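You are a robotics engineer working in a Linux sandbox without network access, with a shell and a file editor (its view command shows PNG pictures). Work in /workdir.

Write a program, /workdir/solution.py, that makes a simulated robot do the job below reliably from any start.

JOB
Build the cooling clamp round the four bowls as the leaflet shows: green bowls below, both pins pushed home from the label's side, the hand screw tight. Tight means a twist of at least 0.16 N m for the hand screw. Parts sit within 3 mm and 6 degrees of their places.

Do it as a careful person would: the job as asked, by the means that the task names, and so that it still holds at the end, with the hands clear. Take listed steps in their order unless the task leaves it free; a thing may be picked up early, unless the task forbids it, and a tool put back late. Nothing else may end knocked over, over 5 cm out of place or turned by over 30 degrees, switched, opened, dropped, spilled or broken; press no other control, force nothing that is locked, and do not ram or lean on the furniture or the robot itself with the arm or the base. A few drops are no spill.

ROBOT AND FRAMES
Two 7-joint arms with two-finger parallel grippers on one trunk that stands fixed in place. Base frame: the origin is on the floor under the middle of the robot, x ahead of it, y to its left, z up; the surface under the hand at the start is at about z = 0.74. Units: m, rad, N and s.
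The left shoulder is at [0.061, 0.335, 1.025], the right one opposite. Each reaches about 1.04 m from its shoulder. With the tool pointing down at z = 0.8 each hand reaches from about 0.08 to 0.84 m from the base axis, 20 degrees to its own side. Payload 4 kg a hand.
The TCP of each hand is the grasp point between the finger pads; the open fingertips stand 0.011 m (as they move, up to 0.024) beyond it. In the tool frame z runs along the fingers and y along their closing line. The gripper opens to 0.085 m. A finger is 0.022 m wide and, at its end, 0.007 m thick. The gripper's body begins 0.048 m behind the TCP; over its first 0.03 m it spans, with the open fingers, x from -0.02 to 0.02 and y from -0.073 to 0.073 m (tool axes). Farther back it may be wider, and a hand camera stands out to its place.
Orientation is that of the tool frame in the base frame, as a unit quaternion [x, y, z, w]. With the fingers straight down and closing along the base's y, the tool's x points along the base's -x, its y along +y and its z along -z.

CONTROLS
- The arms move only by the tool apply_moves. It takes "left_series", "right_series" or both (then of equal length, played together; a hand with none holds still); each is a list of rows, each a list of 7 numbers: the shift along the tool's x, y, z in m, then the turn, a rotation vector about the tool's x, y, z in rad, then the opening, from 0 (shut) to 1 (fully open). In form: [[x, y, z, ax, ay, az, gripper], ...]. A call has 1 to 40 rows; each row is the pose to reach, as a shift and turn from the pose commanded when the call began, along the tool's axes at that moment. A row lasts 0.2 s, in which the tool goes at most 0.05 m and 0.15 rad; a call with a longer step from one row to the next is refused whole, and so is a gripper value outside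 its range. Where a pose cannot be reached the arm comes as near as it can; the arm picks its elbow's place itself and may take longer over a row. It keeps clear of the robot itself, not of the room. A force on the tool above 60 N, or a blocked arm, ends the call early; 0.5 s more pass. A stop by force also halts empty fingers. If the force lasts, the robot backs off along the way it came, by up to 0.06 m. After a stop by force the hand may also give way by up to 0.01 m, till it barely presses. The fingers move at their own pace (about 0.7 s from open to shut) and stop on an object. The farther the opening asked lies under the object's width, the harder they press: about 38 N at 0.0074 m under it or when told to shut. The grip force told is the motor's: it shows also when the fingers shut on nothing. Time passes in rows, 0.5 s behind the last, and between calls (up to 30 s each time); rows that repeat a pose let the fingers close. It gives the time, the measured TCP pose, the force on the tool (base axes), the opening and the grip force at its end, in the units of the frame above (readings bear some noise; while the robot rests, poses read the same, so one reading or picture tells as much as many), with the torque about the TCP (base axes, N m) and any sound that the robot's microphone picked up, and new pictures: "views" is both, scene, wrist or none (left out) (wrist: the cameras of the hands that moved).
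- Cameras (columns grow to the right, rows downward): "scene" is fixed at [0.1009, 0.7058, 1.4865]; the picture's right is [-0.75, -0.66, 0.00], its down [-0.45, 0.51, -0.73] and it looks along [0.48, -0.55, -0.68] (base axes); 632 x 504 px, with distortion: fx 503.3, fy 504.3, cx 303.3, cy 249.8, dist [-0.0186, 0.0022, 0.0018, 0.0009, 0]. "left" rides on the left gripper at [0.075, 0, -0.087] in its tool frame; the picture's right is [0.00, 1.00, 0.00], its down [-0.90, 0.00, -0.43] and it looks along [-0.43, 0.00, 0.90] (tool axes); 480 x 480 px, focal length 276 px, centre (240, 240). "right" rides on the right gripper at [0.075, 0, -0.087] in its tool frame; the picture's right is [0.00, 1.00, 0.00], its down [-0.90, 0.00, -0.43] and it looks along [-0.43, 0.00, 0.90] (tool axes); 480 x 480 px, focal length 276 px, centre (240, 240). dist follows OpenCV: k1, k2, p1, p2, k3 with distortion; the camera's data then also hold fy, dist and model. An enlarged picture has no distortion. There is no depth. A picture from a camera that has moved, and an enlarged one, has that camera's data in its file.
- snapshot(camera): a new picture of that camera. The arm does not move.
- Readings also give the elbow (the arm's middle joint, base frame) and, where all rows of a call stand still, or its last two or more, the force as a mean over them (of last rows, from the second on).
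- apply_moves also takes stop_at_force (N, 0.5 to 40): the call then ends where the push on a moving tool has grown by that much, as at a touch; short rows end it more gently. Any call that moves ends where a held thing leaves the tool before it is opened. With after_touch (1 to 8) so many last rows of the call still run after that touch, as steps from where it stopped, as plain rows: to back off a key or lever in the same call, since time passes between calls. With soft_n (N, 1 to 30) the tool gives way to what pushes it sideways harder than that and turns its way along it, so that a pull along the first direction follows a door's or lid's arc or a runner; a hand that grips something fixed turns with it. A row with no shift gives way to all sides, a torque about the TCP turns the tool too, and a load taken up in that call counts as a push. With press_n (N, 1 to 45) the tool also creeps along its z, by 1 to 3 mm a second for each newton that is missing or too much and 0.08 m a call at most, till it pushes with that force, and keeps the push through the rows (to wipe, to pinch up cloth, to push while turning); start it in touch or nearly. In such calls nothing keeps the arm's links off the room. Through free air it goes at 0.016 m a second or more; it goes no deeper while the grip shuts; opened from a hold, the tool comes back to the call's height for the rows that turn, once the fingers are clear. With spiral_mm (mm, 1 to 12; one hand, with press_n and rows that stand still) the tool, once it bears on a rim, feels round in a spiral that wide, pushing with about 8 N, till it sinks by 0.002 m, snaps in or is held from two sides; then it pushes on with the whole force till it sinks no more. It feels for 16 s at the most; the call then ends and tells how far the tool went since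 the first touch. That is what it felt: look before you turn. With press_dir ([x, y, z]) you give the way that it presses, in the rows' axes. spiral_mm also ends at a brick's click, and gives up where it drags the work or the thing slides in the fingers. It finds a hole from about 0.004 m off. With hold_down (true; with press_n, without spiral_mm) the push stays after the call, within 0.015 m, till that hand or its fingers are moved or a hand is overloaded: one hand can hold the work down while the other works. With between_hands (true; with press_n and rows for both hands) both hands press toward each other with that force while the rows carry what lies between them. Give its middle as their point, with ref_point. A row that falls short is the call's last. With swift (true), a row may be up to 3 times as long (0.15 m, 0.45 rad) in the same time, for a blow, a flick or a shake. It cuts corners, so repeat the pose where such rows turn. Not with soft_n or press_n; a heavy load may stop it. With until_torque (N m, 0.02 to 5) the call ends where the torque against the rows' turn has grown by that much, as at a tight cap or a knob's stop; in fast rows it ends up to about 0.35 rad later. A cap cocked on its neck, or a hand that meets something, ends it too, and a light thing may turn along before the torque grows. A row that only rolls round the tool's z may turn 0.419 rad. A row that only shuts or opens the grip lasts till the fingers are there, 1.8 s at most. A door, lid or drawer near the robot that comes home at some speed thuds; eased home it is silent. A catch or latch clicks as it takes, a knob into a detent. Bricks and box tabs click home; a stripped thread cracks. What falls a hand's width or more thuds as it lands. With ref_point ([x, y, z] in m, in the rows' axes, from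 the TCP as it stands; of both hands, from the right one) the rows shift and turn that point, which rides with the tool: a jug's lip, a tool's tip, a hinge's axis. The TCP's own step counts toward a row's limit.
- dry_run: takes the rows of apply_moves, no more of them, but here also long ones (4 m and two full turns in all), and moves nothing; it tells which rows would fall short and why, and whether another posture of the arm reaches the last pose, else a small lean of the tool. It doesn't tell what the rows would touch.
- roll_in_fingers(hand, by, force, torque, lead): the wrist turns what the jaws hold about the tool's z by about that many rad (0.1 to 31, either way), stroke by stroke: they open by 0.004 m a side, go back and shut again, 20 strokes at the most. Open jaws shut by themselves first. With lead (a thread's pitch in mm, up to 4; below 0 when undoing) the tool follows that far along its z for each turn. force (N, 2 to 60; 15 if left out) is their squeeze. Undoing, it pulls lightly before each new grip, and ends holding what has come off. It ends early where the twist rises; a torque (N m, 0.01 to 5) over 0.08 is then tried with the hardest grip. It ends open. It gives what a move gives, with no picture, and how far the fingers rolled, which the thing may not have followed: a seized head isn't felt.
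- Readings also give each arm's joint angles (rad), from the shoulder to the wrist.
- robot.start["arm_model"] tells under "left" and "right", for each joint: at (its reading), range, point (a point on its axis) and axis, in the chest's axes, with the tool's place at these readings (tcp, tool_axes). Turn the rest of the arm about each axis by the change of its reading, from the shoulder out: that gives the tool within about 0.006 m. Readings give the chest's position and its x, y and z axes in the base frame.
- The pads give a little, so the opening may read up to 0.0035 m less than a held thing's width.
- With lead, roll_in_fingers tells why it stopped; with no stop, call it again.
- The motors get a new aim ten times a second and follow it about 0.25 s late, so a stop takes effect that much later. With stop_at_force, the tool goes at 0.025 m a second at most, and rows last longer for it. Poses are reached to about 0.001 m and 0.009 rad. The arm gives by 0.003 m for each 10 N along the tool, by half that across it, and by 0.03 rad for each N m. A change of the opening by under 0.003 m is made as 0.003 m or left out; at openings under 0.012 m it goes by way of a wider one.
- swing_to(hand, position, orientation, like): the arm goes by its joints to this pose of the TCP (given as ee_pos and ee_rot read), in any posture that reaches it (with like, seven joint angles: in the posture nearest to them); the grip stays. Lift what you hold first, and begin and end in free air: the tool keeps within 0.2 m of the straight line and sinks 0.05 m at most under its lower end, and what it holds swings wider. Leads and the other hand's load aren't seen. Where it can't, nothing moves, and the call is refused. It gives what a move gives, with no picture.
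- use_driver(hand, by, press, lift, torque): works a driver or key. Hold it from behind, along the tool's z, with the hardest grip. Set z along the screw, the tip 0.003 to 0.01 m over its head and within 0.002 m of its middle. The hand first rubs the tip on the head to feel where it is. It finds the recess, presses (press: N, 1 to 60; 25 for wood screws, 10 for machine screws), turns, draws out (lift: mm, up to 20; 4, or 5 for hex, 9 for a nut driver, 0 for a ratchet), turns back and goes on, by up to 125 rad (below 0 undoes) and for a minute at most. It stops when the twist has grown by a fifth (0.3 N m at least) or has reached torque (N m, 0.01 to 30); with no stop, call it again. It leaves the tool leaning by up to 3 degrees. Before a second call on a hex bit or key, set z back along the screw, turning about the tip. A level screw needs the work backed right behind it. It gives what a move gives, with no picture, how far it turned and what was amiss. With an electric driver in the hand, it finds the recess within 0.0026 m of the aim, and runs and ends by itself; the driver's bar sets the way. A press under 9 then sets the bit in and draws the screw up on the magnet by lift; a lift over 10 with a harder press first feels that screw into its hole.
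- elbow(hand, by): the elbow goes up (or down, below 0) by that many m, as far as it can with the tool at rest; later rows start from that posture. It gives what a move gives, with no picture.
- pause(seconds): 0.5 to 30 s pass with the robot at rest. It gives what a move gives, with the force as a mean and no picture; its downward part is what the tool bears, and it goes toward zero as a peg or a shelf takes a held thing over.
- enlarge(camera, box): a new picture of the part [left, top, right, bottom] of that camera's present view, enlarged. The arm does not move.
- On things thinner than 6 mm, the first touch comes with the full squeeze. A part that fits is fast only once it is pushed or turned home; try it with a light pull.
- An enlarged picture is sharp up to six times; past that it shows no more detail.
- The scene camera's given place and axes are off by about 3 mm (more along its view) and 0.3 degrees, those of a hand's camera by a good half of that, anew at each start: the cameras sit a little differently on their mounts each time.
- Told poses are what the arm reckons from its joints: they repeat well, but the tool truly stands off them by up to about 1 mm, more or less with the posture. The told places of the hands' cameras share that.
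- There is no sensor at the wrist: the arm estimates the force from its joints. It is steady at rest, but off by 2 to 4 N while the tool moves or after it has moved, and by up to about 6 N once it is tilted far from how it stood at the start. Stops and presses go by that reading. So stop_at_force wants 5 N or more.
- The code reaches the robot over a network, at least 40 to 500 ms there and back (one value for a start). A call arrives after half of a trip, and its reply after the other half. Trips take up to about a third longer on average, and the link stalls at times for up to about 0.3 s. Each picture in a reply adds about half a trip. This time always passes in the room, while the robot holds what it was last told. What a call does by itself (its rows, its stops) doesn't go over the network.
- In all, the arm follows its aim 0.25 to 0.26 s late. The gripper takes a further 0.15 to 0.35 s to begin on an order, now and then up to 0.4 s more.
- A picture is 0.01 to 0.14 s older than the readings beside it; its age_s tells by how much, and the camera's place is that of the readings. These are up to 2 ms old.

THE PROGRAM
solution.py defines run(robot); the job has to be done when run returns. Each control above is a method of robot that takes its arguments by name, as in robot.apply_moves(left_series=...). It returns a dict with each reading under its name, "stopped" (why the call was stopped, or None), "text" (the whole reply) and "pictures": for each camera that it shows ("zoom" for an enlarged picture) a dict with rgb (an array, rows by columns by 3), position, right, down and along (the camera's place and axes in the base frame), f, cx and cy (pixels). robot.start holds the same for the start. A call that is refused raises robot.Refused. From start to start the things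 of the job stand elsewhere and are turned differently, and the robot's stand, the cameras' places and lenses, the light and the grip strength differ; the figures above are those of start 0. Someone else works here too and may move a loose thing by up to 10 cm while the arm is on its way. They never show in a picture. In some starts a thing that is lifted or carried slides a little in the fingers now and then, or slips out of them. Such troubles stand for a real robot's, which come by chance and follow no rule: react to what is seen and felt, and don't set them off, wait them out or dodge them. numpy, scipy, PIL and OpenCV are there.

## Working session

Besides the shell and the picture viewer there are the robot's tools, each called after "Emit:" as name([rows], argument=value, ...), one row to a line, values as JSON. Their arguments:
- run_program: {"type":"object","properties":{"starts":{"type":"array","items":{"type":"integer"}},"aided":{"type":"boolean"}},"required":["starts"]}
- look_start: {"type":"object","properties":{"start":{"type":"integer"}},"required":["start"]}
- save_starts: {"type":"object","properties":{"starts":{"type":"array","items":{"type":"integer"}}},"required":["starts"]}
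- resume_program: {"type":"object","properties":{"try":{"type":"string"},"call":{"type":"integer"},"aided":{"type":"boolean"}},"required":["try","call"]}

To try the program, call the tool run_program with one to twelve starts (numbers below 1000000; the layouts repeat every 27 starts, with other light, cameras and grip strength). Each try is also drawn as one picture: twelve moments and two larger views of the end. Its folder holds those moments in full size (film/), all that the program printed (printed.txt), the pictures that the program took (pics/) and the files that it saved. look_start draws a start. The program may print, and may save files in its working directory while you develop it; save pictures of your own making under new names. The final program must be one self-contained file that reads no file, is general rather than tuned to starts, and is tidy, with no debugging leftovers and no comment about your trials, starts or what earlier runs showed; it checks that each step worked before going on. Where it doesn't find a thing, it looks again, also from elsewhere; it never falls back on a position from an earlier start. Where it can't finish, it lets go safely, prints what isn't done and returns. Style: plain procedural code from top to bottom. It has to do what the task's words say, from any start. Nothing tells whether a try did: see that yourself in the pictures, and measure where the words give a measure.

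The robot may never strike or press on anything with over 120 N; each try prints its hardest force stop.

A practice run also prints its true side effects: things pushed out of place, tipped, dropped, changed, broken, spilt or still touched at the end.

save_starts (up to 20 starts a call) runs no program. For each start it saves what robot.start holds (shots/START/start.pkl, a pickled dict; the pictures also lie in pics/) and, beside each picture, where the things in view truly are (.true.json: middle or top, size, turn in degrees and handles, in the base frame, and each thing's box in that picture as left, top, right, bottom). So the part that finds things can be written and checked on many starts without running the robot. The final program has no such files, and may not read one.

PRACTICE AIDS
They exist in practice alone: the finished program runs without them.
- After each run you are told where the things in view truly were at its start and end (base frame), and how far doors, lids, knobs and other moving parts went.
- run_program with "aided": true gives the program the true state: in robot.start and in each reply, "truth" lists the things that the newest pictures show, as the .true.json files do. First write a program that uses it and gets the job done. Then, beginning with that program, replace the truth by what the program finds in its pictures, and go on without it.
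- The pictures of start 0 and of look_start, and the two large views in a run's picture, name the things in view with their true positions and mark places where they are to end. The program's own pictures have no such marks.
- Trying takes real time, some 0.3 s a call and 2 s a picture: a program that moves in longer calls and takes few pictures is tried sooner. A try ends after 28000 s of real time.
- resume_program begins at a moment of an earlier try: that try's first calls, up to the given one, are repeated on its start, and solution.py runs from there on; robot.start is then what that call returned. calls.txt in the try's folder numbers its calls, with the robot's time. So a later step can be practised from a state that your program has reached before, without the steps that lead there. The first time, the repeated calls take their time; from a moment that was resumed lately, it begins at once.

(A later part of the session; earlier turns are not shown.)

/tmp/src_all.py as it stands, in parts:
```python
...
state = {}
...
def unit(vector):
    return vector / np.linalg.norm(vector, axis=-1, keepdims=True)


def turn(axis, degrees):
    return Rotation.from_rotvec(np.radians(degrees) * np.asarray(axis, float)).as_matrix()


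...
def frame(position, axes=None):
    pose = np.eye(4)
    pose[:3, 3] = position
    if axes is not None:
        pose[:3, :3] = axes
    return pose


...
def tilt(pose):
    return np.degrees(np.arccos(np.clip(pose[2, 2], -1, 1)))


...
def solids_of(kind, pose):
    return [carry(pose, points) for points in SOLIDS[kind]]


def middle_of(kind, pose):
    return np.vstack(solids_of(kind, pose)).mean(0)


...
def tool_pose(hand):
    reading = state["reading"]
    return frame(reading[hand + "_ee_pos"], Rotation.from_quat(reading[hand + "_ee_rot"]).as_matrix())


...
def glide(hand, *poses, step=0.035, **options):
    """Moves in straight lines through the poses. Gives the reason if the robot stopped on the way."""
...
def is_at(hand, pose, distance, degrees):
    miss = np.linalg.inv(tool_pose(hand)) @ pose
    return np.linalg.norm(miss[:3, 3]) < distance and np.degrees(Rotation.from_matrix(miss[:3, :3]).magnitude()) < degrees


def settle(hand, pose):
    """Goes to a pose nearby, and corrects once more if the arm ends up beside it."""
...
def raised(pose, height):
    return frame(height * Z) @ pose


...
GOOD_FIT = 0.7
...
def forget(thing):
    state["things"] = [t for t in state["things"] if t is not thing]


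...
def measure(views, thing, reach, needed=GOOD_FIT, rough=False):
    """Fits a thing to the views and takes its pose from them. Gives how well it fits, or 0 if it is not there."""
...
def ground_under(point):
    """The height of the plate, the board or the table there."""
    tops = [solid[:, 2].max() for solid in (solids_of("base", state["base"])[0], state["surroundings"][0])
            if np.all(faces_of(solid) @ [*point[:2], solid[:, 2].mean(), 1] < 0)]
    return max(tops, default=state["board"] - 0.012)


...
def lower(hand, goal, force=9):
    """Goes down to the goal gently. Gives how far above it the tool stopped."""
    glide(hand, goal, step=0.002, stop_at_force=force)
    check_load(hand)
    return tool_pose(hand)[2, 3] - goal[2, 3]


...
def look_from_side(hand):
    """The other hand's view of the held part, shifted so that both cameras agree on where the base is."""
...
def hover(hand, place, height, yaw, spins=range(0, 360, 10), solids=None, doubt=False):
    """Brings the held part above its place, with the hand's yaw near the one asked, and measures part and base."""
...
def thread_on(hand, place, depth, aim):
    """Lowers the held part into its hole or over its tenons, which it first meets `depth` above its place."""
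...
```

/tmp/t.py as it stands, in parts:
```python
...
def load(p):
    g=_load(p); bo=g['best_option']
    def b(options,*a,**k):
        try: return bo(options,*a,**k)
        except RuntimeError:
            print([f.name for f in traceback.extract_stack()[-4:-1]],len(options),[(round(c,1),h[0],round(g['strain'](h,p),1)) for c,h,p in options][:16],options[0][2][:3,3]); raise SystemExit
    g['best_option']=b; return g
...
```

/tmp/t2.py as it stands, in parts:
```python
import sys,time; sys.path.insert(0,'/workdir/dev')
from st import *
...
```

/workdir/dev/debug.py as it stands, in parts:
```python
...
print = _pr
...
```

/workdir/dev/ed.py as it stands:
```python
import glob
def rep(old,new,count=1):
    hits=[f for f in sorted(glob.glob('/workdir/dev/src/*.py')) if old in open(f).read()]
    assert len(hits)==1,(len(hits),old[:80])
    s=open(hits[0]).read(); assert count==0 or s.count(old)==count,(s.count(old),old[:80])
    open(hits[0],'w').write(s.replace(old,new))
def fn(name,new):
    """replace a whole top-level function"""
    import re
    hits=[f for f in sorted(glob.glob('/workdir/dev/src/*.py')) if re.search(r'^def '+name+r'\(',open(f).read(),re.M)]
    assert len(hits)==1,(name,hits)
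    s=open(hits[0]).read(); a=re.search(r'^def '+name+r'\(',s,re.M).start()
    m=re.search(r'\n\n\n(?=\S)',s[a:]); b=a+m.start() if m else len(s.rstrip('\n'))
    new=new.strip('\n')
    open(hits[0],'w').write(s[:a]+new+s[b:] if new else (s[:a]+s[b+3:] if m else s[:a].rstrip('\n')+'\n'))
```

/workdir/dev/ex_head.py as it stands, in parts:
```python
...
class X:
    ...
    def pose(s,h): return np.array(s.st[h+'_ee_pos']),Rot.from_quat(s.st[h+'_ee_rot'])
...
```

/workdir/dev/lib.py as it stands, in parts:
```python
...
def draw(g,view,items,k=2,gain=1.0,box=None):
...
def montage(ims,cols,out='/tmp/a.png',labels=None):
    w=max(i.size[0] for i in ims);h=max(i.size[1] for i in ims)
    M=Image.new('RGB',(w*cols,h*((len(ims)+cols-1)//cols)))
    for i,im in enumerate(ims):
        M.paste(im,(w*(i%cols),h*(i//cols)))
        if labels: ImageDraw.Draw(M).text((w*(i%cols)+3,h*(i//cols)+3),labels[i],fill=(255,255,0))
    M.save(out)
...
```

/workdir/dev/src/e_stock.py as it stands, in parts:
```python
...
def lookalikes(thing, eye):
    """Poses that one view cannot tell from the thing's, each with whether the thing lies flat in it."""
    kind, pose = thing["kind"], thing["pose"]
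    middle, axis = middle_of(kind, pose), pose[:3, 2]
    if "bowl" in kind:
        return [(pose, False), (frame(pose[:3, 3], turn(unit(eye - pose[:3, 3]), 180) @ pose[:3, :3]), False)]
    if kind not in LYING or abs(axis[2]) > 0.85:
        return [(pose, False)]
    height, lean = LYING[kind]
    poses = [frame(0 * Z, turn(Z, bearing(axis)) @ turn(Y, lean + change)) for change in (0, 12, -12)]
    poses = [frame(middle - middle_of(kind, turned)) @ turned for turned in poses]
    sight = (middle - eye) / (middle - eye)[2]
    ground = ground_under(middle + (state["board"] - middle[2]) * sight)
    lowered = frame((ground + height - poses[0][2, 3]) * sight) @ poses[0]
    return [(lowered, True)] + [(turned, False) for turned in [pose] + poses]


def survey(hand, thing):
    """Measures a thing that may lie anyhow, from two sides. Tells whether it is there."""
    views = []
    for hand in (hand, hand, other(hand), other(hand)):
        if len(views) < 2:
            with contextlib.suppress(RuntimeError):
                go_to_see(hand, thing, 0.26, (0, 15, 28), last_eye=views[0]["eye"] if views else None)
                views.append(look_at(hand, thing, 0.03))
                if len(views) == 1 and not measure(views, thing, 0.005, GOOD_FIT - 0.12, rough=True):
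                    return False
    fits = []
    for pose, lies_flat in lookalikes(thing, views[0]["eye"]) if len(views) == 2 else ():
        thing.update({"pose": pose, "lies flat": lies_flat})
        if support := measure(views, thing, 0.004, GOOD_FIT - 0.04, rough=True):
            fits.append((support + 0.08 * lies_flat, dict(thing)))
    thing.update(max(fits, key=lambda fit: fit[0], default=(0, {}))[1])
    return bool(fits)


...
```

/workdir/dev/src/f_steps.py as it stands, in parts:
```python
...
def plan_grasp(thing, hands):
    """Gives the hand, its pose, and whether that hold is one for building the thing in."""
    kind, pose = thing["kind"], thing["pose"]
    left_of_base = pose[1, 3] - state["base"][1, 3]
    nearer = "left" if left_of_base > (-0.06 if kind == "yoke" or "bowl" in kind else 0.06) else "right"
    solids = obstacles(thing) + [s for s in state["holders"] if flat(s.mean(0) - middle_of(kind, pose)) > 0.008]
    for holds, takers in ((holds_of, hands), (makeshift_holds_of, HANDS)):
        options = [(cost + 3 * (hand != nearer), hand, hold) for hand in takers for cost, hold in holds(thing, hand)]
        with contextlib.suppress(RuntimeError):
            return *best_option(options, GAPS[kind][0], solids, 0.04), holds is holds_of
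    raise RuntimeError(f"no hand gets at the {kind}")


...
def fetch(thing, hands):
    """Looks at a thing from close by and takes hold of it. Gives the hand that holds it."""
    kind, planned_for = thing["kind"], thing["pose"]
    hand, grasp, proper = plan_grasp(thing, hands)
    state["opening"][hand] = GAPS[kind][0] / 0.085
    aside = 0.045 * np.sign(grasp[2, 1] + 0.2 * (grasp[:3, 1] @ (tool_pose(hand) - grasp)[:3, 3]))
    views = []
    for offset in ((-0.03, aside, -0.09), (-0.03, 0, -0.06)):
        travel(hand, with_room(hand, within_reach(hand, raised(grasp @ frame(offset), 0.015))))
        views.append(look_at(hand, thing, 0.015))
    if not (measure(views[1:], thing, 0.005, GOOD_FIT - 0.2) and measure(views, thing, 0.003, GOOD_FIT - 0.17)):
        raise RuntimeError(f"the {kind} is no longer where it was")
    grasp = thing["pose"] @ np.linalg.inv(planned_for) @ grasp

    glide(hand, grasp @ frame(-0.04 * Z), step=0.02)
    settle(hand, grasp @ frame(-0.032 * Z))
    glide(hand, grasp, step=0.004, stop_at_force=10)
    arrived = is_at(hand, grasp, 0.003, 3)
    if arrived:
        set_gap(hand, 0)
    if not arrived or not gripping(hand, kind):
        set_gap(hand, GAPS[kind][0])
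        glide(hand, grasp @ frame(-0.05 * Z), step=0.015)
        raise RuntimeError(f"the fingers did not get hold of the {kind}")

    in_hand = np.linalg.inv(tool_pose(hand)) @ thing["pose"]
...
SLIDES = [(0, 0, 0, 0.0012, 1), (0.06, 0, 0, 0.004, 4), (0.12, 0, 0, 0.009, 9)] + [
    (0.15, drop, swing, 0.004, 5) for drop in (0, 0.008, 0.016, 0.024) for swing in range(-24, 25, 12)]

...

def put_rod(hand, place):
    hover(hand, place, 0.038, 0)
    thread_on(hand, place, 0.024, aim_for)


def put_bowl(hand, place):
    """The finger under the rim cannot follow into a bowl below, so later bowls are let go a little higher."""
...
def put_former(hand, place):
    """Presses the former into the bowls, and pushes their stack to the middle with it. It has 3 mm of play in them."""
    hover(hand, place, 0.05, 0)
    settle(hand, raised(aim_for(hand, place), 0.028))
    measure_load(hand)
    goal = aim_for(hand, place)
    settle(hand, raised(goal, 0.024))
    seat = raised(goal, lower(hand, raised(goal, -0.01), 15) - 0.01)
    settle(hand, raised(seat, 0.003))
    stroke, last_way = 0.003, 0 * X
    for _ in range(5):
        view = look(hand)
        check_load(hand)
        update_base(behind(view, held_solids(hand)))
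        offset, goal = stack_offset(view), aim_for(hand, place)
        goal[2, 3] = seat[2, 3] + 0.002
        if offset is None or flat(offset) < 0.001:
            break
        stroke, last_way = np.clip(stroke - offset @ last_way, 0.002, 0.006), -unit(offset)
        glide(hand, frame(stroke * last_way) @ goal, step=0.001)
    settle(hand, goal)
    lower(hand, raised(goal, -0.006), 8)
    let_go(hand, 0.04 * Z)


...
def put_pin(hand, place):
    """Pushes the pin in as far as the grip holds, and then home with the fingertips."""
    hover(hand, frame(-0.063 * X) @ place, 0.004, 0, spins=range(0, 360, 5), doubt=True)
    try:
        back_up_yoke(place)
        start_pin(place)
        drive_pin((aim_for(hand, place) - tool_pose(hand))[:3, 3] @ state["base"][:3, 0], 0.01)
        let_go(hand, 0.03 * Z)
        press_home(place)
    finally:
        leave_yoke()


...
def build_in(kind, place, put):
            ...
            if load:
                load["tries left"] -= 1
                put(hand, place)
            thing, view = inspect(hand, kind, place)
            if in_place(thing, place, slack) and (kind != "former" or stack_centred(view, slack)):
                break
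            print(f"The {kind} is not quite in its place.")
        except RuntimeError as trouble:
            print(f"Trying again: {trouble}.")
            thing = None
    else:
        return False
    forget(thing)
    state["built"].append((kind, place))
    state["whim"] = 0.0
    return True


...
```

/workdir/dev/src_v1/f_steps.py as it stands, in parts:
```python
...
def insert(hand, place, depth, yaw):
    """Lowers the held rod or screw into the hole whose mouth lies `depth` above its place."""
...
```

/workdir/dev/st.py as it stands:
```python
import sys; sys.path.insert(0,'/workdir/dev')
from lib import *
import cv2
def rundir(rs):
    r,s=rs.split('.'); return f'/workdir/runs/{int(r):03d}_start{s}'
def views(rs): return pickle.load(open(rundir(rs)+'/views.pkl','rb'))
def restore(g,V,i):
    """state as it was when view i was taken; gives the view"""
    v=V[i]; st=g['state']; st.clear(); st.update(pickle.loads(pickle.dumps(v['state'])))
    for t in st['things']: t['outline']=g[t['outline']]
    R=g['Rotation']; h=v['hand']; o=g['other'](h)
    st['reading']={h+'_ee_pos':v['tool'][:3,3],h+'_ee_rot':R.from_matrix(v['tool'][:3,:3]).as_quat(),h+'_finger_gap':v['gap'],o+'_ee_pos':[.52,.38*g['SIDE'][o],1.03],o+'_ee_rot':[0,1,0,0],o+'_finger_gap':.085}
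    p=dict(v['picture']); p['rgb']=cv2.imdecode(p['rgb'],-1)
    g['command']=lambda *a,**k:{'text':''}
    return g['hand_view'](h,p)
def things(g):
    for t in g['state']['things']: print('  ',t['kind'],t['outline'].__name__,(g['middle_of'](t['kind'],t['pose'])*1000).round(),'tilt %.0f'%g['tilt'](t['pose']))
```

View /tmp/a.png

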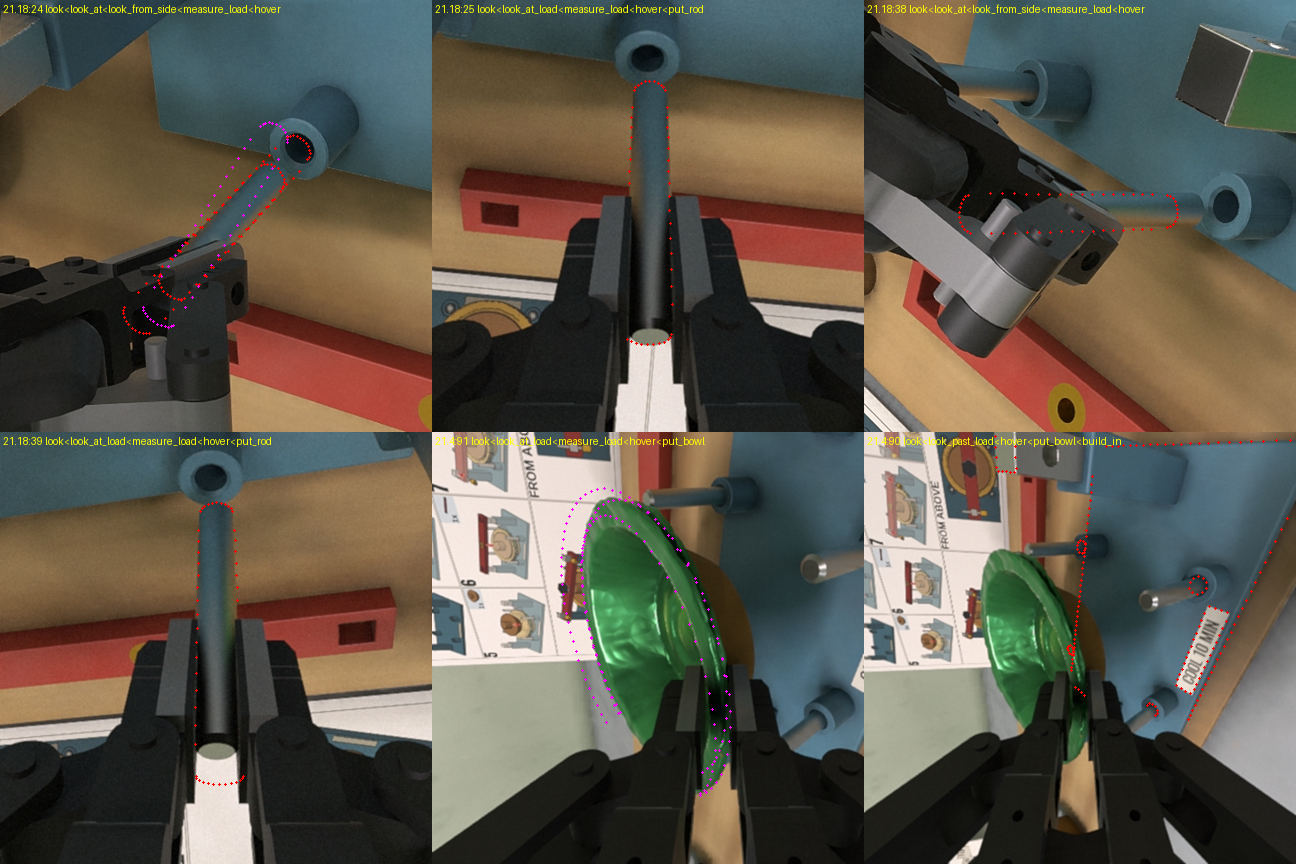

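```bash
cd /workdir; cat > /tmp/e1.py <<'EOF'
import sys; sys.path.insert(0,'/workdir/dev')
from ed import *
rep('(0.15, drop, swing, 0.004, 5) for drop in (0, 0.008, 0.016, 0.024) for swing in range(-24, 25, 12)]',
    '(0.13, drop, swing, 0.0025, 4) for drop in np.arange(-0.01, 0.026, 0.005) for swing in range(-24, 25, 8)]')
EOF
python3 /tmp/e1.py; python3 /tmp/t2.py | grep -v "bowl  True .* max 0.8"
```

```text
21.10 59 green bowl  True 2 [0.91 0.93] max 0.93 tilt 0 1 err [ 2.5  1.3 -0.5] 1st  moved [ 0.1 -0.2  0.1] 0.0s
21.10 68 green bowl  True 59 [0.86 0.89 0.93] max 0.96 tilt 0 1 err [1.1 0.7 0.4] 1st  moved [-0.1 -0.5  0.2] 0.8s
21.10 94 former  True 59 [0.87 0.85 0.88] max 0.93 tilt 1 1 err [ 0.6 -0.1  0.4] 1st  moved [0.7 0.  0.3] 0.8s
21.10 118 pin side True 60 [0.85 0.84 0.84] max 0.90 tilt 90 1 err [ 2.3 -0.4  0.8] 1st [ 2.2 -0.4  0.4] moved [-0.1 -0.1  1.6] 1.7s
21.10 159 pin side True 60 [0.65 0.93 0.94] max 0.97 tilt 98 8 err [2.7 0.5 0.1] 1st [2.6 0.6 0.3] moved [1.3 0.1 2.9] 1.5s
21.12 96 former  True 59 [0.87 0.87 0.87] max 0.93 tilt 1 1 err [-0.9 -0.3 -1. ] 1st  moved [ 0.9  0.1 -0. ] 0.7s
21.12 107 former  True 59 [0.87 0.87 0.87] max 0.93 tilt 0 0 err [-0.4 -0.2 -0.6] 1st  moved [ 0.4  0.1 -1.1] 0.7s
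21.12 161 pin side True 60 [0.84 0.93 0.93] max 1.00 tilt 87 3 err [1.3 0.7 0.1] 1st [0.7 0.6 0.5] moved [ 0.9  0.3 -2.1] 1.4s
21.13 68 green bowl  True 59 [0.84 0.84 0.86] max 0.91 tilt 0 1 err [-0.   0.9  0.6] 1st  moved [-0.1 -0.2  0.6] 0.7s
21.13 76 gold bowl  True 59 [0.43 0.46 0.71] max 0.95 tilt 7 8 err [ 0.6  1.7 -0.7] 1st  moved [  2.3  -0.3 -11.9] 0.7s
21.13 78 gold bowl  True 59 [0.39 0.47 0.67] max 0.93 tilt 8 9 err [-1.2  0.7  0.4] 1st  moved [  1.   -0.7 -11. ] 0.7s
21.13 80 gold bowl  True 59 [0.43 0.46 0.69] max 0.95 tilt 8 9 err [ 0.8  1.5 -0.7] 1st  moved [  2.2  -0.4 -11.8] 0.7s
21.13 100 gold bowl  True 59 [0.87 0.89 0.9 ] max 0.94 tilt 0 2 err [ 4.7  2.4 -2.8] 1st  moved [-0.1  0.  -0.2] 0.7s
21.13 108 former  True 59 [0.87 0.87 0.87] max 0.90 tilt 1 1 err [ 0.2 -0.1  0.3] 1st  moved [-0.2  0.2 -0.1] 0.7s
21.15 35 rod side True 48 [0.44 0.59 0.66] max 1.00 tilt 16 15 err [ 1.7 -0.5 -1.1] 1st [ 1.1 -0.3 -1. ] moved [  8.7  -1.9 -18.3] 0.9s
21.16 59 green bowl  True 59 [0.85 0.87 0.89] max 0.90 tilt 0 1 err [ 1.1 -0.9 -0.5] 1st  moved [-0.3 -0.2 -0.1] 0.7s
21.16 69 green bowl  True 59 [0.79 0.89 0.89] max 0.91 tilt 1 1 err [-1.1 -0.8  0.3] 1st  moved [-1.6 -1.5  0.9] 0.7s
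21.16 113 yoke  True 59 [0.68 0.7  0.7 ] max 0.70 tilt 0 179 err [-0.5 -0.9  0.4] 1st  moved [ 0.   0.  -0.1] 0.9s
21.16 114 yoke  True 59 [0.69 0.68 0.68] max 0.69 tilt 0 178 err [-0.5 -0.7  1.2] 1st  moved [0.1 0.2 0.4] 0.8s
21.18 25 rod side True 60 [0.47 0.72 0.82] max 0.83 tilt 0 0 err [  0.2  -0.  -16.3] 1st [ -0.1  -0.1 -15.9] moved [  4.    0.7 -10.4] 1.2s
21.18 39 rod side True 60 [0.54 0.7  0.69] max 1.00 tilt 1 0 err [ 1.6 -0.5 -1.4] 1st [ 1.2 -0.3 -1.3] moved [-1.8 -0.1 -5.3] 1.2s
21.18 45 rod side True 60 [0.67 0.81 0.85] max 0.92 tilt 7 5 err [ 2.5 -0.7 -4.2] 1st [ 1.  -0.2 -3.9] moved [ 2.8 -1.4 -8.6] 1.1s
21.18 80 green bowl  True 6 [0.4  0.7  0.87] max 1.00 tilt 1 2 err [-0.8  0.1  1.5] 1st  moved [-7.6 10.7  4.6] 0.1s
21.18 109 former  True 59 [0.74 0.88 0.96] max 0.96 tilt 0 1 err [ 0.4 -0.5  0.8] 1st  moved [ 4.3 -0.   2.5] 0.8s
21.18 125 yoke  True 59 [0.67 0.9  0.88] max 0.95 tilt 0 1 err [-0.1  1.1  0.5] 1st  moved [0.  2.5 1.1] 0.9s
21.18 138 pin side True 60 [0.45 0.43 0.94] max 0.94 tilt 90 1 err [ 1.2  0.1 -0.1] 1st [ 1.5  0.1 -0. ] moved [ 2.6 -0.1 13. ] 1.5s
21.4 91 gold bowl  True 59 [0.23 0.54 0.71] max 0.71 tilt 4 45 err [-85.5 -71.6  67.3] 1st  moved [ 1.5  1.3 -8. ] 0.7s
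21.4 93 gold bowl  True 59 [0.2  0.5  0.62] max 0.75 tilt 2 45 err [-83.2 -71.8  65.3] 1st  moved [ 4.5  2.7 -9.9] 0.7s
21.4 95 gold bowl  True 59 [0.27 0.54 0.71] max 0.75 tilt 3 45 err [-83.2 -71.2  65.8] 1st  moved [ 4.6  2.7 -9.9] 0.7s
21.4 110 gold bowl  True 59 [0.78 0.74 0.73] max 0.78 tilt 2 3 err [0.3 1.2 0.3] 1st  moved [-0.3 -0.2 -0.8] 0.8s
21.8 68 green bowl  True 59 [0.87 0.9  0.88] max 0.94 tilt 0 1 err [ 1.1  0.4 -0.2] 1st  moved [-0.6 -0.1  0.3] 0.7s
21.8 77 gold bowl  True 59 [0.85 0.87 0.93] max 0.94 tilt 0 1 err [ 2.4  1.3 -0.7] 1st  moved [-0.1 -0.3  0.2] 0.7s
21.8 157 pin side True 60 [0.77 0.87 0.88] max 0.88 tilt 88 2 err [-0.1  0.5 -0. ] 1st [-0.5  0.5  0.1] moved [-0.9  0.1  0.8] 1.5s
green bowl 37 [ 0.8  0.7 -0.4] [0.9 0.7 0.8]
gold bowl 41 [-5.2 -4.5  4.3] [22.2 18.8 17.4]
former 27 [-0.4 -0.1  0.2] [0.5 0.4 0.5]
yoke 13 [0.2 0.5 0.5] [0.5 0.7 0.5]
pin 11 [1.4 0.4 0. ] [0.9 0.3 0.3]
screw 8 [ 1.1 -0.3 -0.6] [0.5 0.3 0.8]
rod 4 [ 1.5 -0.4 -5.8] [0.8 0.2 6.2]
```

```bash
cd /workdir; cat > /tmp/t3.py <<'EOF'
import sys,time; sys.path.insert(0,'/workdir/dev')
from st import *
g=load(None); carry=g['carry']
V=views('21.18'); i=25; h=V[i]['hand']
v1=restore(g,V,i-1); pre=pickle.loads(pickle.dumps(g['state']['load'][h]))
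f=[f for f in V[i-2]['fits'] if f[0]=='base'][0]; v1['eye']=v1['eye']+(f[2]-f[3])[:3,3]
v=restore(g,V,i); g['state']['load'][h]=pre
vs=[g['behind'](g['behind_obstacles'](v1),g['solids_of_hand'](h)),g['behind_obstacles'](v)]
true=V[i]['fits'][0][3]; print(true, g['held_pose'](h))
FP=g['fit_part']
def m(views,kind,pose,ways):
    x=FP(views,kind,pose,ways); print(((pose-true)[:3,3]*1000).round(),'%.0f'%g['tilt'](pose),'->',((x[0]-true)[:3,3]*1000).round(),'%.0f %.2f'%(g['tilt'](x[0]),x[1])) if g['tilt'](pose)<6 else None; return x
g['fit_part']=m
g['fit_load'](h,vs,g['SLIDES'],.5)
ways=g['freedoms'](0.001*np.eye(3),[g['X'],g['Y']])
print([FP(w,'rod',true,ways)[1] for w in (vs,vs[:1],vs[1:])])
p=FP(vs,'rod',true,ways)[0]
montage([draw(g,w,[(g['rod_outline'],p,'red')],k=1.3) for w in vs],2)
EOF
python3 /tmp/t3.py
```

```text
[[ 0.9841 -0.1775 -0.0046  0.597 ]
 [ 0.1775  0.9841 -0.009   0.0293]
 [ 0.0062  0.008   0.9999  0.8017]
 [ 0.      0.      0.      1.    ]] [[ 0.9624 -0.1752  0.2076  0.5844]
 [ 0.1715  0.9845  0.0359  0.027 ]
 [-0.2107  0.001   0.9776  0.7965]
 [ 0.      0.      0.      1.    ]]
[4. 1. 3.] 4 -> [-1. -0.  1.] 1 0.83
[-4. -1.  3.] 4 -> [-2. -0.  2.] 2 0.74
[ 4.  1. -2.] 4 -> [-1. -0. -3.] 0 0.69
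[-4. -1. -2.] 4 -> [-2. -0. -4.] 2 0.75
[ 4.  1. -7.] 4 -> [-2. -0. -8.] 1 0.75
[-4. -1. -7.] 4 -> [-3. -1. -6.] 4 0.71
[  4.   1. -12.] 4 -> [ -2.  -0. -16.] 1 0.78
[ -4.  -1. -12.] 4 -> [ -2.  -0. -16.] 1 0.83
[  4.   1. -17.] 4 -> [ -1.  -1. -16.] 0 0.78
[ -4.  -1. -17.] 4 -> [ -2.  -0. -16.] 1 0.82
[  4.   1. -22.] 4 -> [ -1.  -0. -23.] 0 0.82
[ -4.  -1. -22.] 4 -> [ -2.  -0. -23.] 1 0.82
[  4.   1. -27.] 4 -> [ -1.  -0. -27.] 0 0.81
[ -4.  -1. -27.] 4 -> [ -2.  -0. -27.] 1 0.81
[  4.   1. -32.] 4 -> [ -1.  -0. -31.] 1 0.79
[ -4.  -1. -32.] 4 -> [ -2.  -1. -31.] 1 0.83
[np.float64(0.8933333333333333), np.float64(0.9655172413793104), np.float64(0.9130434782608695)]
```

View /tmp/a.png

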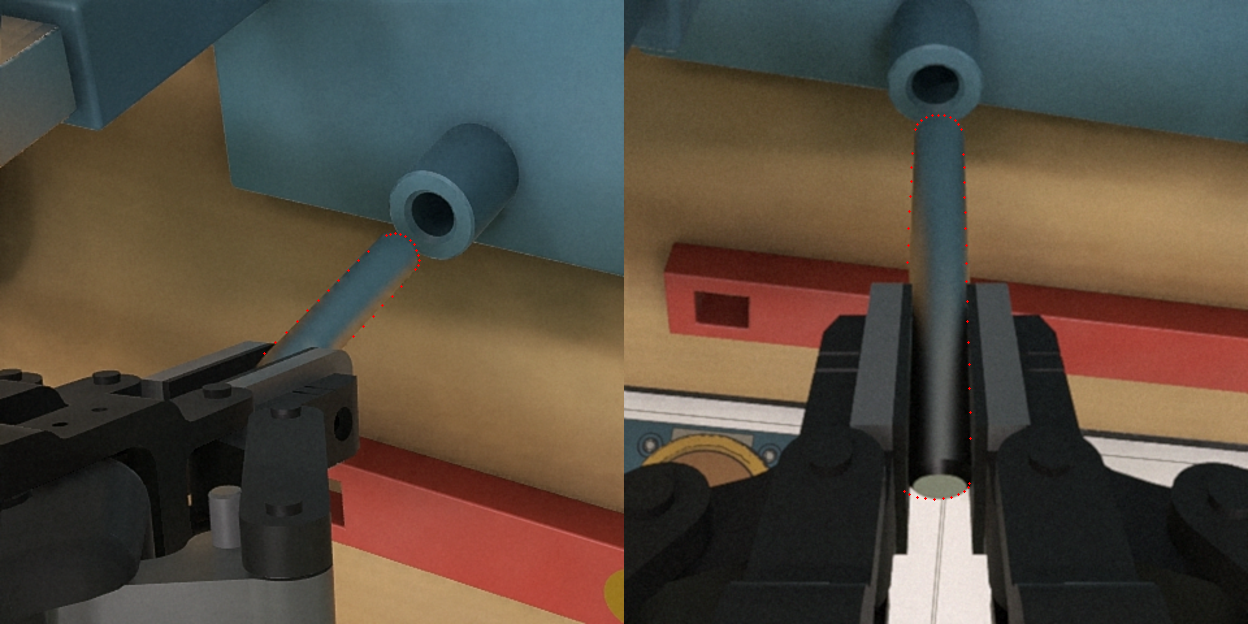

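```bash
cd /workdir; cat > /tmp/e1.py <<'EOF'
import sys; sys.path.insert(0,'/workdir/dev')
from ed import *
rep('''        with contextlib.suppress(RuntimeError):
            views.append(look_from_side(hand))
''','''        glide(hand, raised(tool_pose(hand), 0.02 * (kind == "rod")), step=0.01)
        with contextlib.suppress(RuntimeError):
            views.append(look_from_side(hand))
''')
fn('put_rod','''
def put_rod(hand, place):
    load = state["load"][hand]
    hover(hand, place, 0.05, 0, doubt=tilt(load["taken at"] @ load["pose"]) > 20)
    thread_on(hand, place, 0.024, aim_for)
''')
rep('''    settle(hand, raised(seat, 0.003))
''','''    settle(hand, raised(seat, 0.0035))
''')
rep('goal[2, 3] = seat[2, 3] + 0.002','goal[2, 3] = seat[2, 3] + 0.0035')
rep('''    settle(hand, goal)
    lower(hand, raised(goal, -0.006), 8)
''','''    settle(hand, goal)
''')
rep('''    """Pushes the pin in as far as the grip holds, and then home with the fingertips."""''','''    """Pushes the pin most of the way in by its head, and then home with the fingertips."""''')
rep('''@ state["base"][:3, 0], 0.01)
        let_go''','''@ state["base"][:3, 0] - 0.012, 0.008)
        let_go''')
rep('arrived = is_at(hand, grasp, 0.003, 3)','arrived = is_at(hand, grasp, 0.005, 3)')
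rep('''    """Looks at a thing from close by and takes hold of it. Gives the hand that holds it."""
''','''    """Looks at a thing from close by and takes hold of it. Gives the hand that holds it."""
''')
rep('''            print(f"Trying again: {trouble}.")
            thing = None
''','''            print(f"Trying again: {trouble}.")
            if thing:
                state["lost"][kind] = middle_of(kind, thing["pose"])
                forget(thing)
            thing = None
''')
rep('''        if support := measure(views, thing, 0.004, GOOD_FIT - 0.04, rough=True):
            fits.append((support + 0.08 * lies_flat, dict(thing)))
''','''        if support := measure(views, thing, 0.004, GOOD_FIT - 0.04, rough=True):
            points = np.vstack(solids_of(thing["kind"], thing["pose"]))
            sunk = max(0, ground_under(points[points[:, 2].argmin()]) - points[:, 2].min() - 0.0015)
            fits.append((support + 0.08 * lies_flat - 40 * sunk, dict(thing)))
''')
EOF
python3 /tmp/e1.py; python3 /tmp/t1.py
```

```text
21.1 25 rod True True flat [0.93 0.68 0.79 0.66 0.77 0.76] tilt 90 [-1.2 -0.2 -0.6] (757, 90) 0.6s
21.1 35 rod True True flat [0.93 0.85 0.77 0.88 0.88 0.82] tilt 90 [-1.  -0.3 -0.2] (757, 90) 0.6s
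21.1 90 rod True True  [0.98 0.68 0.78 0.79 0.79 0.66] tilt 99 [ 0.8 -1.8 -2.2] (762, 99) 0.6s
21.1 108 rod True True  [0.98 0.   0.88 0.86 0.87 0.87] tilt 90 [ 0.1 -1.4 -3.3] (757, 90) 0.5s
21.10 130 pin True True flat [0.92 0.88 0.88 0.88 0.72 0.82] tilt 86 [ 2.2 -0.9 -0.7] (757, 4) 0.6s
21.10 140 pin True True flat [0.87 0.86 0.81 0.9  0.89 0.79] tilt 86 [ 1.7 -0.4 -0.6] (757, 4) 0.5s
21.10 146 pin True True  [0.89 0.69 0.93 0.87 0.   0.76] tilt 85 [ 1.5 -1.1 -0.4] (757, 4) 0.5s
21.10 152 pin True True flat [0.86 0.81 0.75 0.75 0.86 0.73] tilt 86 [ 1.3 -0.5  0.9] (757, 4) 0.6s
21.12 154 pin True True flat [0.76 0.73 0.7  0.69 0.69 0.83] tilt 86 [-1.1  0.3 -0.2] (757, 4) 0.6s
21.13 83 gold bowl True True  [1.   1.   0.67] tilt 1 [ 0.3 -0.7 -0.9] (769, 0) 0.3s
21.13 141 pin True True flat [0.87 0.81 0.79 0.79 0.78 0.8 ] tilt 86 [ 1.   0.2 -0.8] (757, 4) 0.6s
21.13 147 pin True True flat [0.86 0.77 0.79 0.75 0.85 0.8 ] tilt 86 [ 1.4  0.2 -0.6] (757, 4) 0.6s
21.13 157 pin True True flat [0.92 0.75 0.81 0.78 0.81 0.79] tilt 86 [ 0.8  0.7 -0.6] (757, 4) 0.6s
21.15 45 rod True True  [0.93 0.   0.85 0.88 0.83 0.69] tilt 89 [ 1.1  0.7 -3.4] (757, 90) 0.6s
21.16 108 yoke True True  [0.84 0.84] tilt 1 [-0.7  0.1  0.3] (747, 180) 0.2s
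21.16 123 pin True True flat [1.   0.95 0.9  0.91 0.91 0.9 ] tilt 86 [-0.7  0.3 -0.8] (745, 26) 0.5s
21.16 142 pin True True flat [0.86 0.9  0.82 0.82 0.9  0.82] tilt 85 [-0.6  0.4  0.2] (757, 4) 0.5s
21.16 154 pin True True flat [0.7  0.84 0.74 0.74 0.72 0.69] tilt 86 [-0.3  0.6 -0.1] (757, 4) 0.6s
21.16 160 pin True True flat [0.83 0.92 0.   0.79 0.   0.79] tilt 86 [-0.2  0.  -0.3] (757, 4) 0.6s
21.16 164 pin True True flat [0.89 0.83 0.   0.   0.   0.67] tilt 86 [-0.1  0.3  0.5] (757, 4) 0.5s
21.16 170 pin True True flat [0.86 0.85 0.86 0.86 0.86 0.87] tilt 86 [-0.9  0.9 -0.1] (757, 4) 0.5s
21.16 176 pin True True flat [0.81 0.89 0.79 0.79 0.88 0.79] tilt 86 [-0.4  0.2  0.1] (757, 4) 0.5s
21.16 182 pin True True flat [0.89 0.9  0.79 0.8  0.7  0.83] tilt 86 [-1.   0.1  0.4] (757, 4) 0.5s
21.16 188 pin True True flat [0.86 0.9  0.86 0.91 0.9  0.81] tilt 85 [-0.6  1.  -0.3] (757, 4) 0.5s
21.17 96 former False False  [0.] tilt 10 [-186.1  447.9   -3.2] (780, 0) 0.1s
21.17 107 former False False  [0.] tilt 10 [-220.8  410.5   67.6] (780, 0) 0.1s
21.17 148 former False False  [0.] tilt 17 [-220.7  420.4   26.2] (780, 0) 0.1s
21.18 154 pin True True flat [0.9  0.9  0.85 0.84 0.85 0.85] tilt 86 [ 0.1  0.6 -0. ] (757, 4) 0.5s
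21.18 164 pin True True flat [0.84 0.83 0.82 0.81 0.81 0.81] tilt 86 [-0.3  0.6  0.5] (757, 4) 0.5s
21.18 174 pin True True flat [0.81 0.8  0.77 0.79 0.8  0.79] tilt 86 [-0.3  0.8  0.4] (757, 4) 0.5s
21.18 180 pin True True flat [0.9  0.84 0.87 0.88 0.89 0.83] tilt 86 [-0.2  0.5 -0. ] (757, 4) 0.5s
21.18 186 pin True True flat [0.83 0.7  0.71 0.72 0.71 0.7 ] tilt 86 [-0.1 -1.2 -0. ] (757, 4) 0.5s
21.18 192 pin False False  [0.73 0.   0.   0.   0.   0.  ] tilt 74 [-0.1 -1.1 -8.1] (757, 4) 0.5s
21.18 196 pin True True flat [0.63 0.7  0.7  0.69 0.71 0.78] tilt 86 [-0.5  0.9 -0.2] (757, 4) 0.5s
21.18 202 pin True True flat [0.81 0.81 0.86 0.85 0.76 0.81] tilt 86 [-0.4  0.2  0.5] (757, 4) 0.5s
21.2 40 rod False False  [0.68 0.   0.   0.   0.   0.  ] tilt 78 [-114.2   44.3   -7.8] (799, 0) 0.5s
21.2 118 rod True True flat [0.78 0.91 0.   0.   0.76 0.  ] tilt 90 [ 1.  -0.1 -1.7] (757, 90) 0.5s
21.2 122 rod False False  [0.63 0.  ] tilt 9 [ 2.3  5.9 11.9] (789, 0) 0.1s
21.2 132 rod False False  [0.58 0.  ] tilt 6 [-86.  324.6  -2.9] (799, 0) 0.1s
21.2 136 rod True True  [0.65 0.89] tilt 0 [-0.2  0.2 -0.5] (789, 0) 0.1s
21.4 59 green bowl True True  [0.96 0.94 0.94] tilt 3 [ 0.2  1.2 -1.6] (770, 1) 0.2s
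21.4 82 gold bowl False False  [0.] tilt 0 [-87.1 -73.4  -2.6] (790, 46) 0.1s
21.4 101 gold bowl False False  [0.95 0.   0.  ] tilt 49 [-11.6 -12.5   2.1] (789, 45) 0.3s
21.4 116 gold bowl False False  [1. 0. 0.] tilt 21 [-0.9  7.  -1.3] (779, 0) 0.2s
21.4 129 gold bowl True True  [0.97 1.   0.  ] tilt 5 [-3.5  1.7  3.2] (779, 0) 0.2s
21.4 134 gold bowl False False  [0.91 0.   0.  ] tilt 48 [-12.4 -12.   -0. ] (789, 45) 0.2s
21.4 146 gold bowl True True  [0.96 0.   0.97] tilt 8 [-1.2  1.4 -5.4] (779, 0) 0.2s
21.4 153 gold bowl True True  [0.67 0.85 0.94] tilt 2 [-0.4 -0.   0.1] (779, 0) 0.2s
21.4 162 gold bowl True True  [1.   0.   0.84] tilt 44 [ 0.6 -0.2 -0.1] (789, 45) 0.3s
21.4 184 gold bowl True True  [0.97 0.   0.81] tilt 44 [ 0.3  0.1 -0.2] (789, 45) 0.3s
21.8 150 pin True True  [0.84 0.   0.9  0.81 0.91 0.82] tilt 93 [-0.5  1.7  0.1] (767, 0) 0.5s
21.8 169 pin True True flat [0.86 0.85 0.86 0.83 0.68 0.85] tilt 86 [-0.4  0.5  0.2] (757, 4) 0.5s
21.8 192 pin True True  [0.74 0.   0.73 0.83 0.83 0.  ] tilt 91 [ 0.1  0.9 -0.6] (862, 1) 0.8s
21.8 199 pin False False  [0.65 0.   0.   0.   0.   0.  ] tilt 74 [-48.1   3.5  -8.3] (863, 1) 0.6s
21.8 210 pin True True  [0.9  0.   0.82 0.82 0.82 0.82] tilt 89 [ 0.4  1.1 -0.9] (863, 1) 0.9s
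21.8 224 pin True True  [0.79 0.   0.72 0.9  0.9  0.72] tilt 91 [-0.2  1.   0.9] (862, 1) 0.6s
21.8 231 pin True True  [0.88 0.   0.92 0.92 0.9  0.9 ] tilt 88 [ 0.1 -0.   1.8] (863, 2) 0.7s
21.8 243 pin True True  [0.92 0.   0.88 0.88 0.86 0.74] tilt 92 [ 0.3  1.1 -1. ] (862, 1) 0.9s
```

```bash
cd /workdir; cat > /tmp/e1.py <<'EOF'
import sys; sys.path.insert(0,'/workdir/dev')
from ed import *
rep('''        if support := measure(views, thing, 0.004, GOOD_FIT - 0.04, rough=True):
''','''        if "bowl" in thing["kind"]:
            measure(views[:1], thing, 0.004, rough=True)
        if support := measure(views, thing, 0.004, GOOD_FIT - 0.04, rough=True):
''')
rep('''            fits.append((support + 0.08 * lies_flat - 40 * sunk, dict(thing)))
''','''            fits.append((support + 0.08 * lies_flat - 40 * sunk, {**thing, "pose": raised(thing["pose"], sunk)}))
''')
EOF
python3 /tmp/e1.py; python3 /tmp/t1.py | grep "bowl\|rod"; python3 dev/views.py 21.4:101 21.4:102 21.4:116 21.4:117 21.4:134 21.4:135 k=0.8 cols=3
```

```text
21.1 25 rod True True flat [0.93 0.68 0.79 0.66 0.77 0.76] tilt 90 [-1.2 -0.2 -0.6] (757, 90) 0.6s
21.1 35 rod True True flat [0.93 0.85 0.77 0.88 0.88 0.82] tilt 90 [-1.  -0.3 -0.2] (757, 90) 0.6s
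21.1 90 rod True True  [0.98 0.68 0.78 0.79 0.79 0.66] tilt 99 [ 0.8 -1.8 -0.1] (762, 99) 0.6s
21.1 108 rod True True  [0.98 0.   0.88 0.86 0.87 0.87] tilt 90 [ 0.1 -1.4 -0.6] (757, 90) 0.5s
21.13 83 gold bowl True True  [1.   1.   1.   1.   0.67] tilt 1 [ 0.3 -0.7 -0.6] (769, 0) 0.4s
21.15 45 rod True True  [0.93 0.   0.85 0.88 0.83 0.69] tilt 89 [ 1.1  0.7 -0.4] (757, 90) 0.5s
21.2 40 rod False False  [0.68 0.   0.   0.   0.   0.  ] tilt 78 [-114.2   44.3   -7.8] (799, 0) 0.6s
21.2 118 rod True True flat [0.78 0.91 0.   0.   0.76 0.  ] tilt 90 [ 1.  -0.1 -1.7] (757, 90) 0.6s
21.2 122 rod False False  [0.63 0.  ] tilt 9 [ 2.3  5.9 11.9] (789, 0) 0.2s
21.2 132 rod False False  [0.58 0.  ] tilt 6 [-86.  324.6  -2.9] (799, 0) 0.2s
21.2 136 rod True True  [0.65 0.89] tilt 0 [-0.2  0.2 -0.5] (789, 0) 0.2s
21.4 59 green bowl True True  [0.96 0.96 0.94 0.95 0.94] tilt 3 [ 0.2  1.2 -0.8] (770, 1) 0.4s
21.4 82 gold bowl False False  [0.] tilt 0 [-87.1 -73.4  -2.6] (790, 46) 0.1s
21.4 101 gold bowl False False  [0.95 0.95 0.   0.   0.  ] tilt 49 [-11.6 -12.5   2.1] (789, 45) 0.4s
21.4 116 gold bowl False False  [1. 0. 0. 0. 0.] tilt 21 [-0.9  7.  -1.3] (779, 0) 0.3s
21.4 129 gold bowl False False  [0.97 1.   0.   1.   0.  ] tilt 22 [ 5.9  1.8 -5.7] (779, 0) 0.3s
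21.4 134 gold bowl False False  [0.91 0.91 0.   0.   0.  ] tilt 48 [-12.4 -12.   -0. ] (789, 45) 0.4s
21.4 146 gold bowl False False  [0.96 0.   0.   1.   0.  ] tilt 23 [-1.2  5.3 -4.7] (779, 0) 0.3s
21.4 153 gold bowl False False  [0.67 1.   0.   1.   0.  ] tilt 16 [-2.8 -0.1 -2.4] (779, 0) 0.3s
21.4 162 gold bowl True True  [1.   1.   0.   0.   0.84] tilt 44 [ 0.6 -0.2  0.5] (789, 45) 0.4s
21.4 184 gold bowl True True  [0.97 0.97 0.   0.   0.81] tilt 44 [0.3 0.1 0.5] (789, 45) 0.4s
```

View /tmp/a.png

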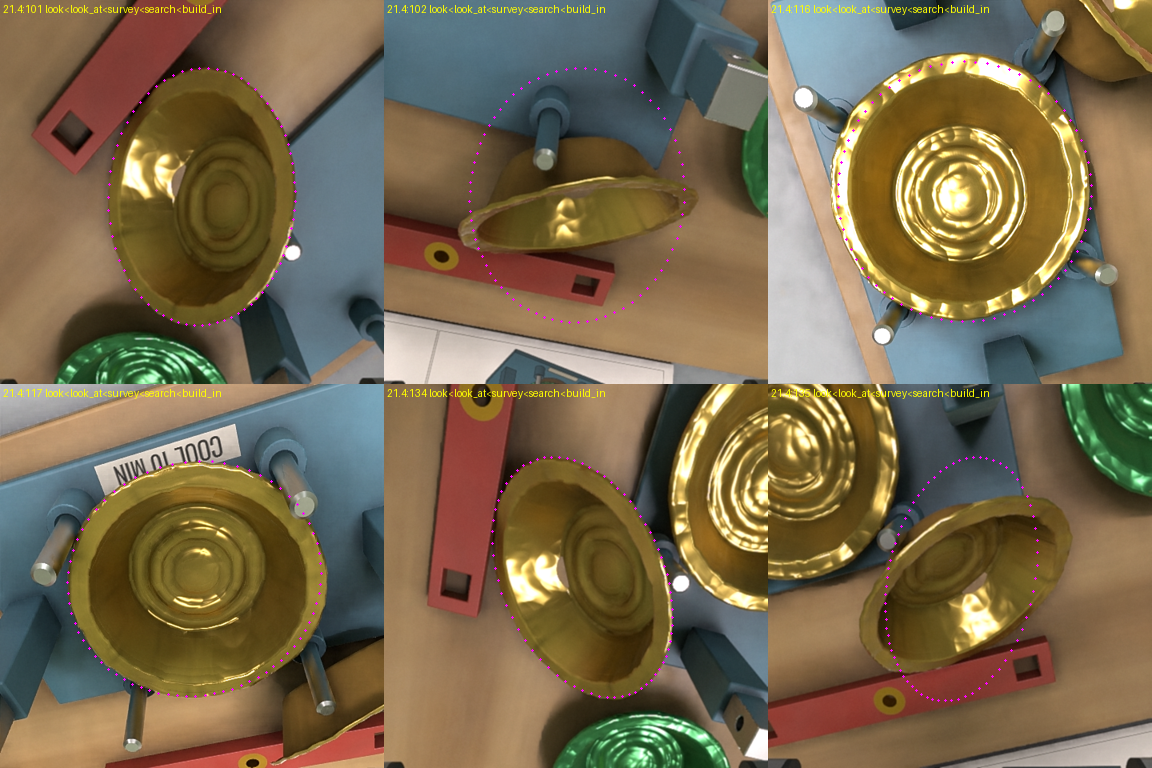

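```bash
cd /workdir; cat > /tmp/e1.py <<'EOF'
import sys; sys.path.insert(0,'/workdir/dev')
from ed import *
rep('''        if "bowl" in thing["kind"]:
            measure(views[:1], thing, 0.004, rough=True)
''','')
rep('''        return [(pose, False), (frame(pose[:3, 3], turn(unit(eye - pose[:3, 3]), 180) @ pose[:3, :3]), False)]
''','''        sight = pose[:3, 3] - eye
        radius = 0.0656 * unit(sight - (sight @ axis) * axis)
        mirrored = frame(eye, turn(unit(unit(sight + radius) + unit(sight - radius)), 180)) @ frame(-eye) @ pose
        return [(pose, False), (mirrored, False), (frame(pose[:3, 3]), False)]
''')
EOF
python3 /tmp/e1.py; python3 /tmp/t1.py | grep "bowl"
```

```text
21.13 83 gold bowl True True  [1. 1. 0. 1.] tilt 1 [ 0.3 -0.7 -0.6] (769, 0) 0.4s
21.4 59 green bowl True True  [0.96 0.94 0.94 0.94] tilt 3 [ 0.2  1.2 -0.8] (770, 1) 0.4s
21.4 82 gold bowl False False  [0.] tilt 0 [-87.1 -73.4  -2.6] (790, 46) 0.1s
21.4 101 gold bowl True True  [0.95 0.   0.83 0.  ] tilt 45 [1.  0.  0.6] (789, 45) 0.4s
21.4 116 gold bowl False False  [1. 0. 0. 0.] tilt 0 [-0.2  1.5 -2.3] (779, 0) 0.3s
21.4 129 gold bowl True True  [0.97 1.   0.   0.  ] tilt 5 [-3.5  1.7  3.2] (779, 0) 0.3s
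21.4 134 gold bowl True True  [0.91 0.   0.91 0.  ] tilt 44 [0.6 0.1 0.3] (789, 45) 0.4s
21.4 146 gold bowl False False  [0.96 0.   0.   0.  ] tilt 0 [-0.6  0.8 -5.6] (779, 0) 0.3s
21.4 153 gold bowl True True  [0.67 0.85 0.94 0.  ] tilt 1 [-0.2 -0.   0.7] (779, 0) 0.4s
21.4 162 gold bowl True True  [1.   0.   0.85 0.  ] tilt 44 [ 0.6 -0.3  0.5] (789, 45) 0.4s
21.4 184 gold bowl True True  [0.97 0.   0.83 0.  ] tilt 44 [ 0.5 -0.1  0.5] (789, 45) 0.4s
```

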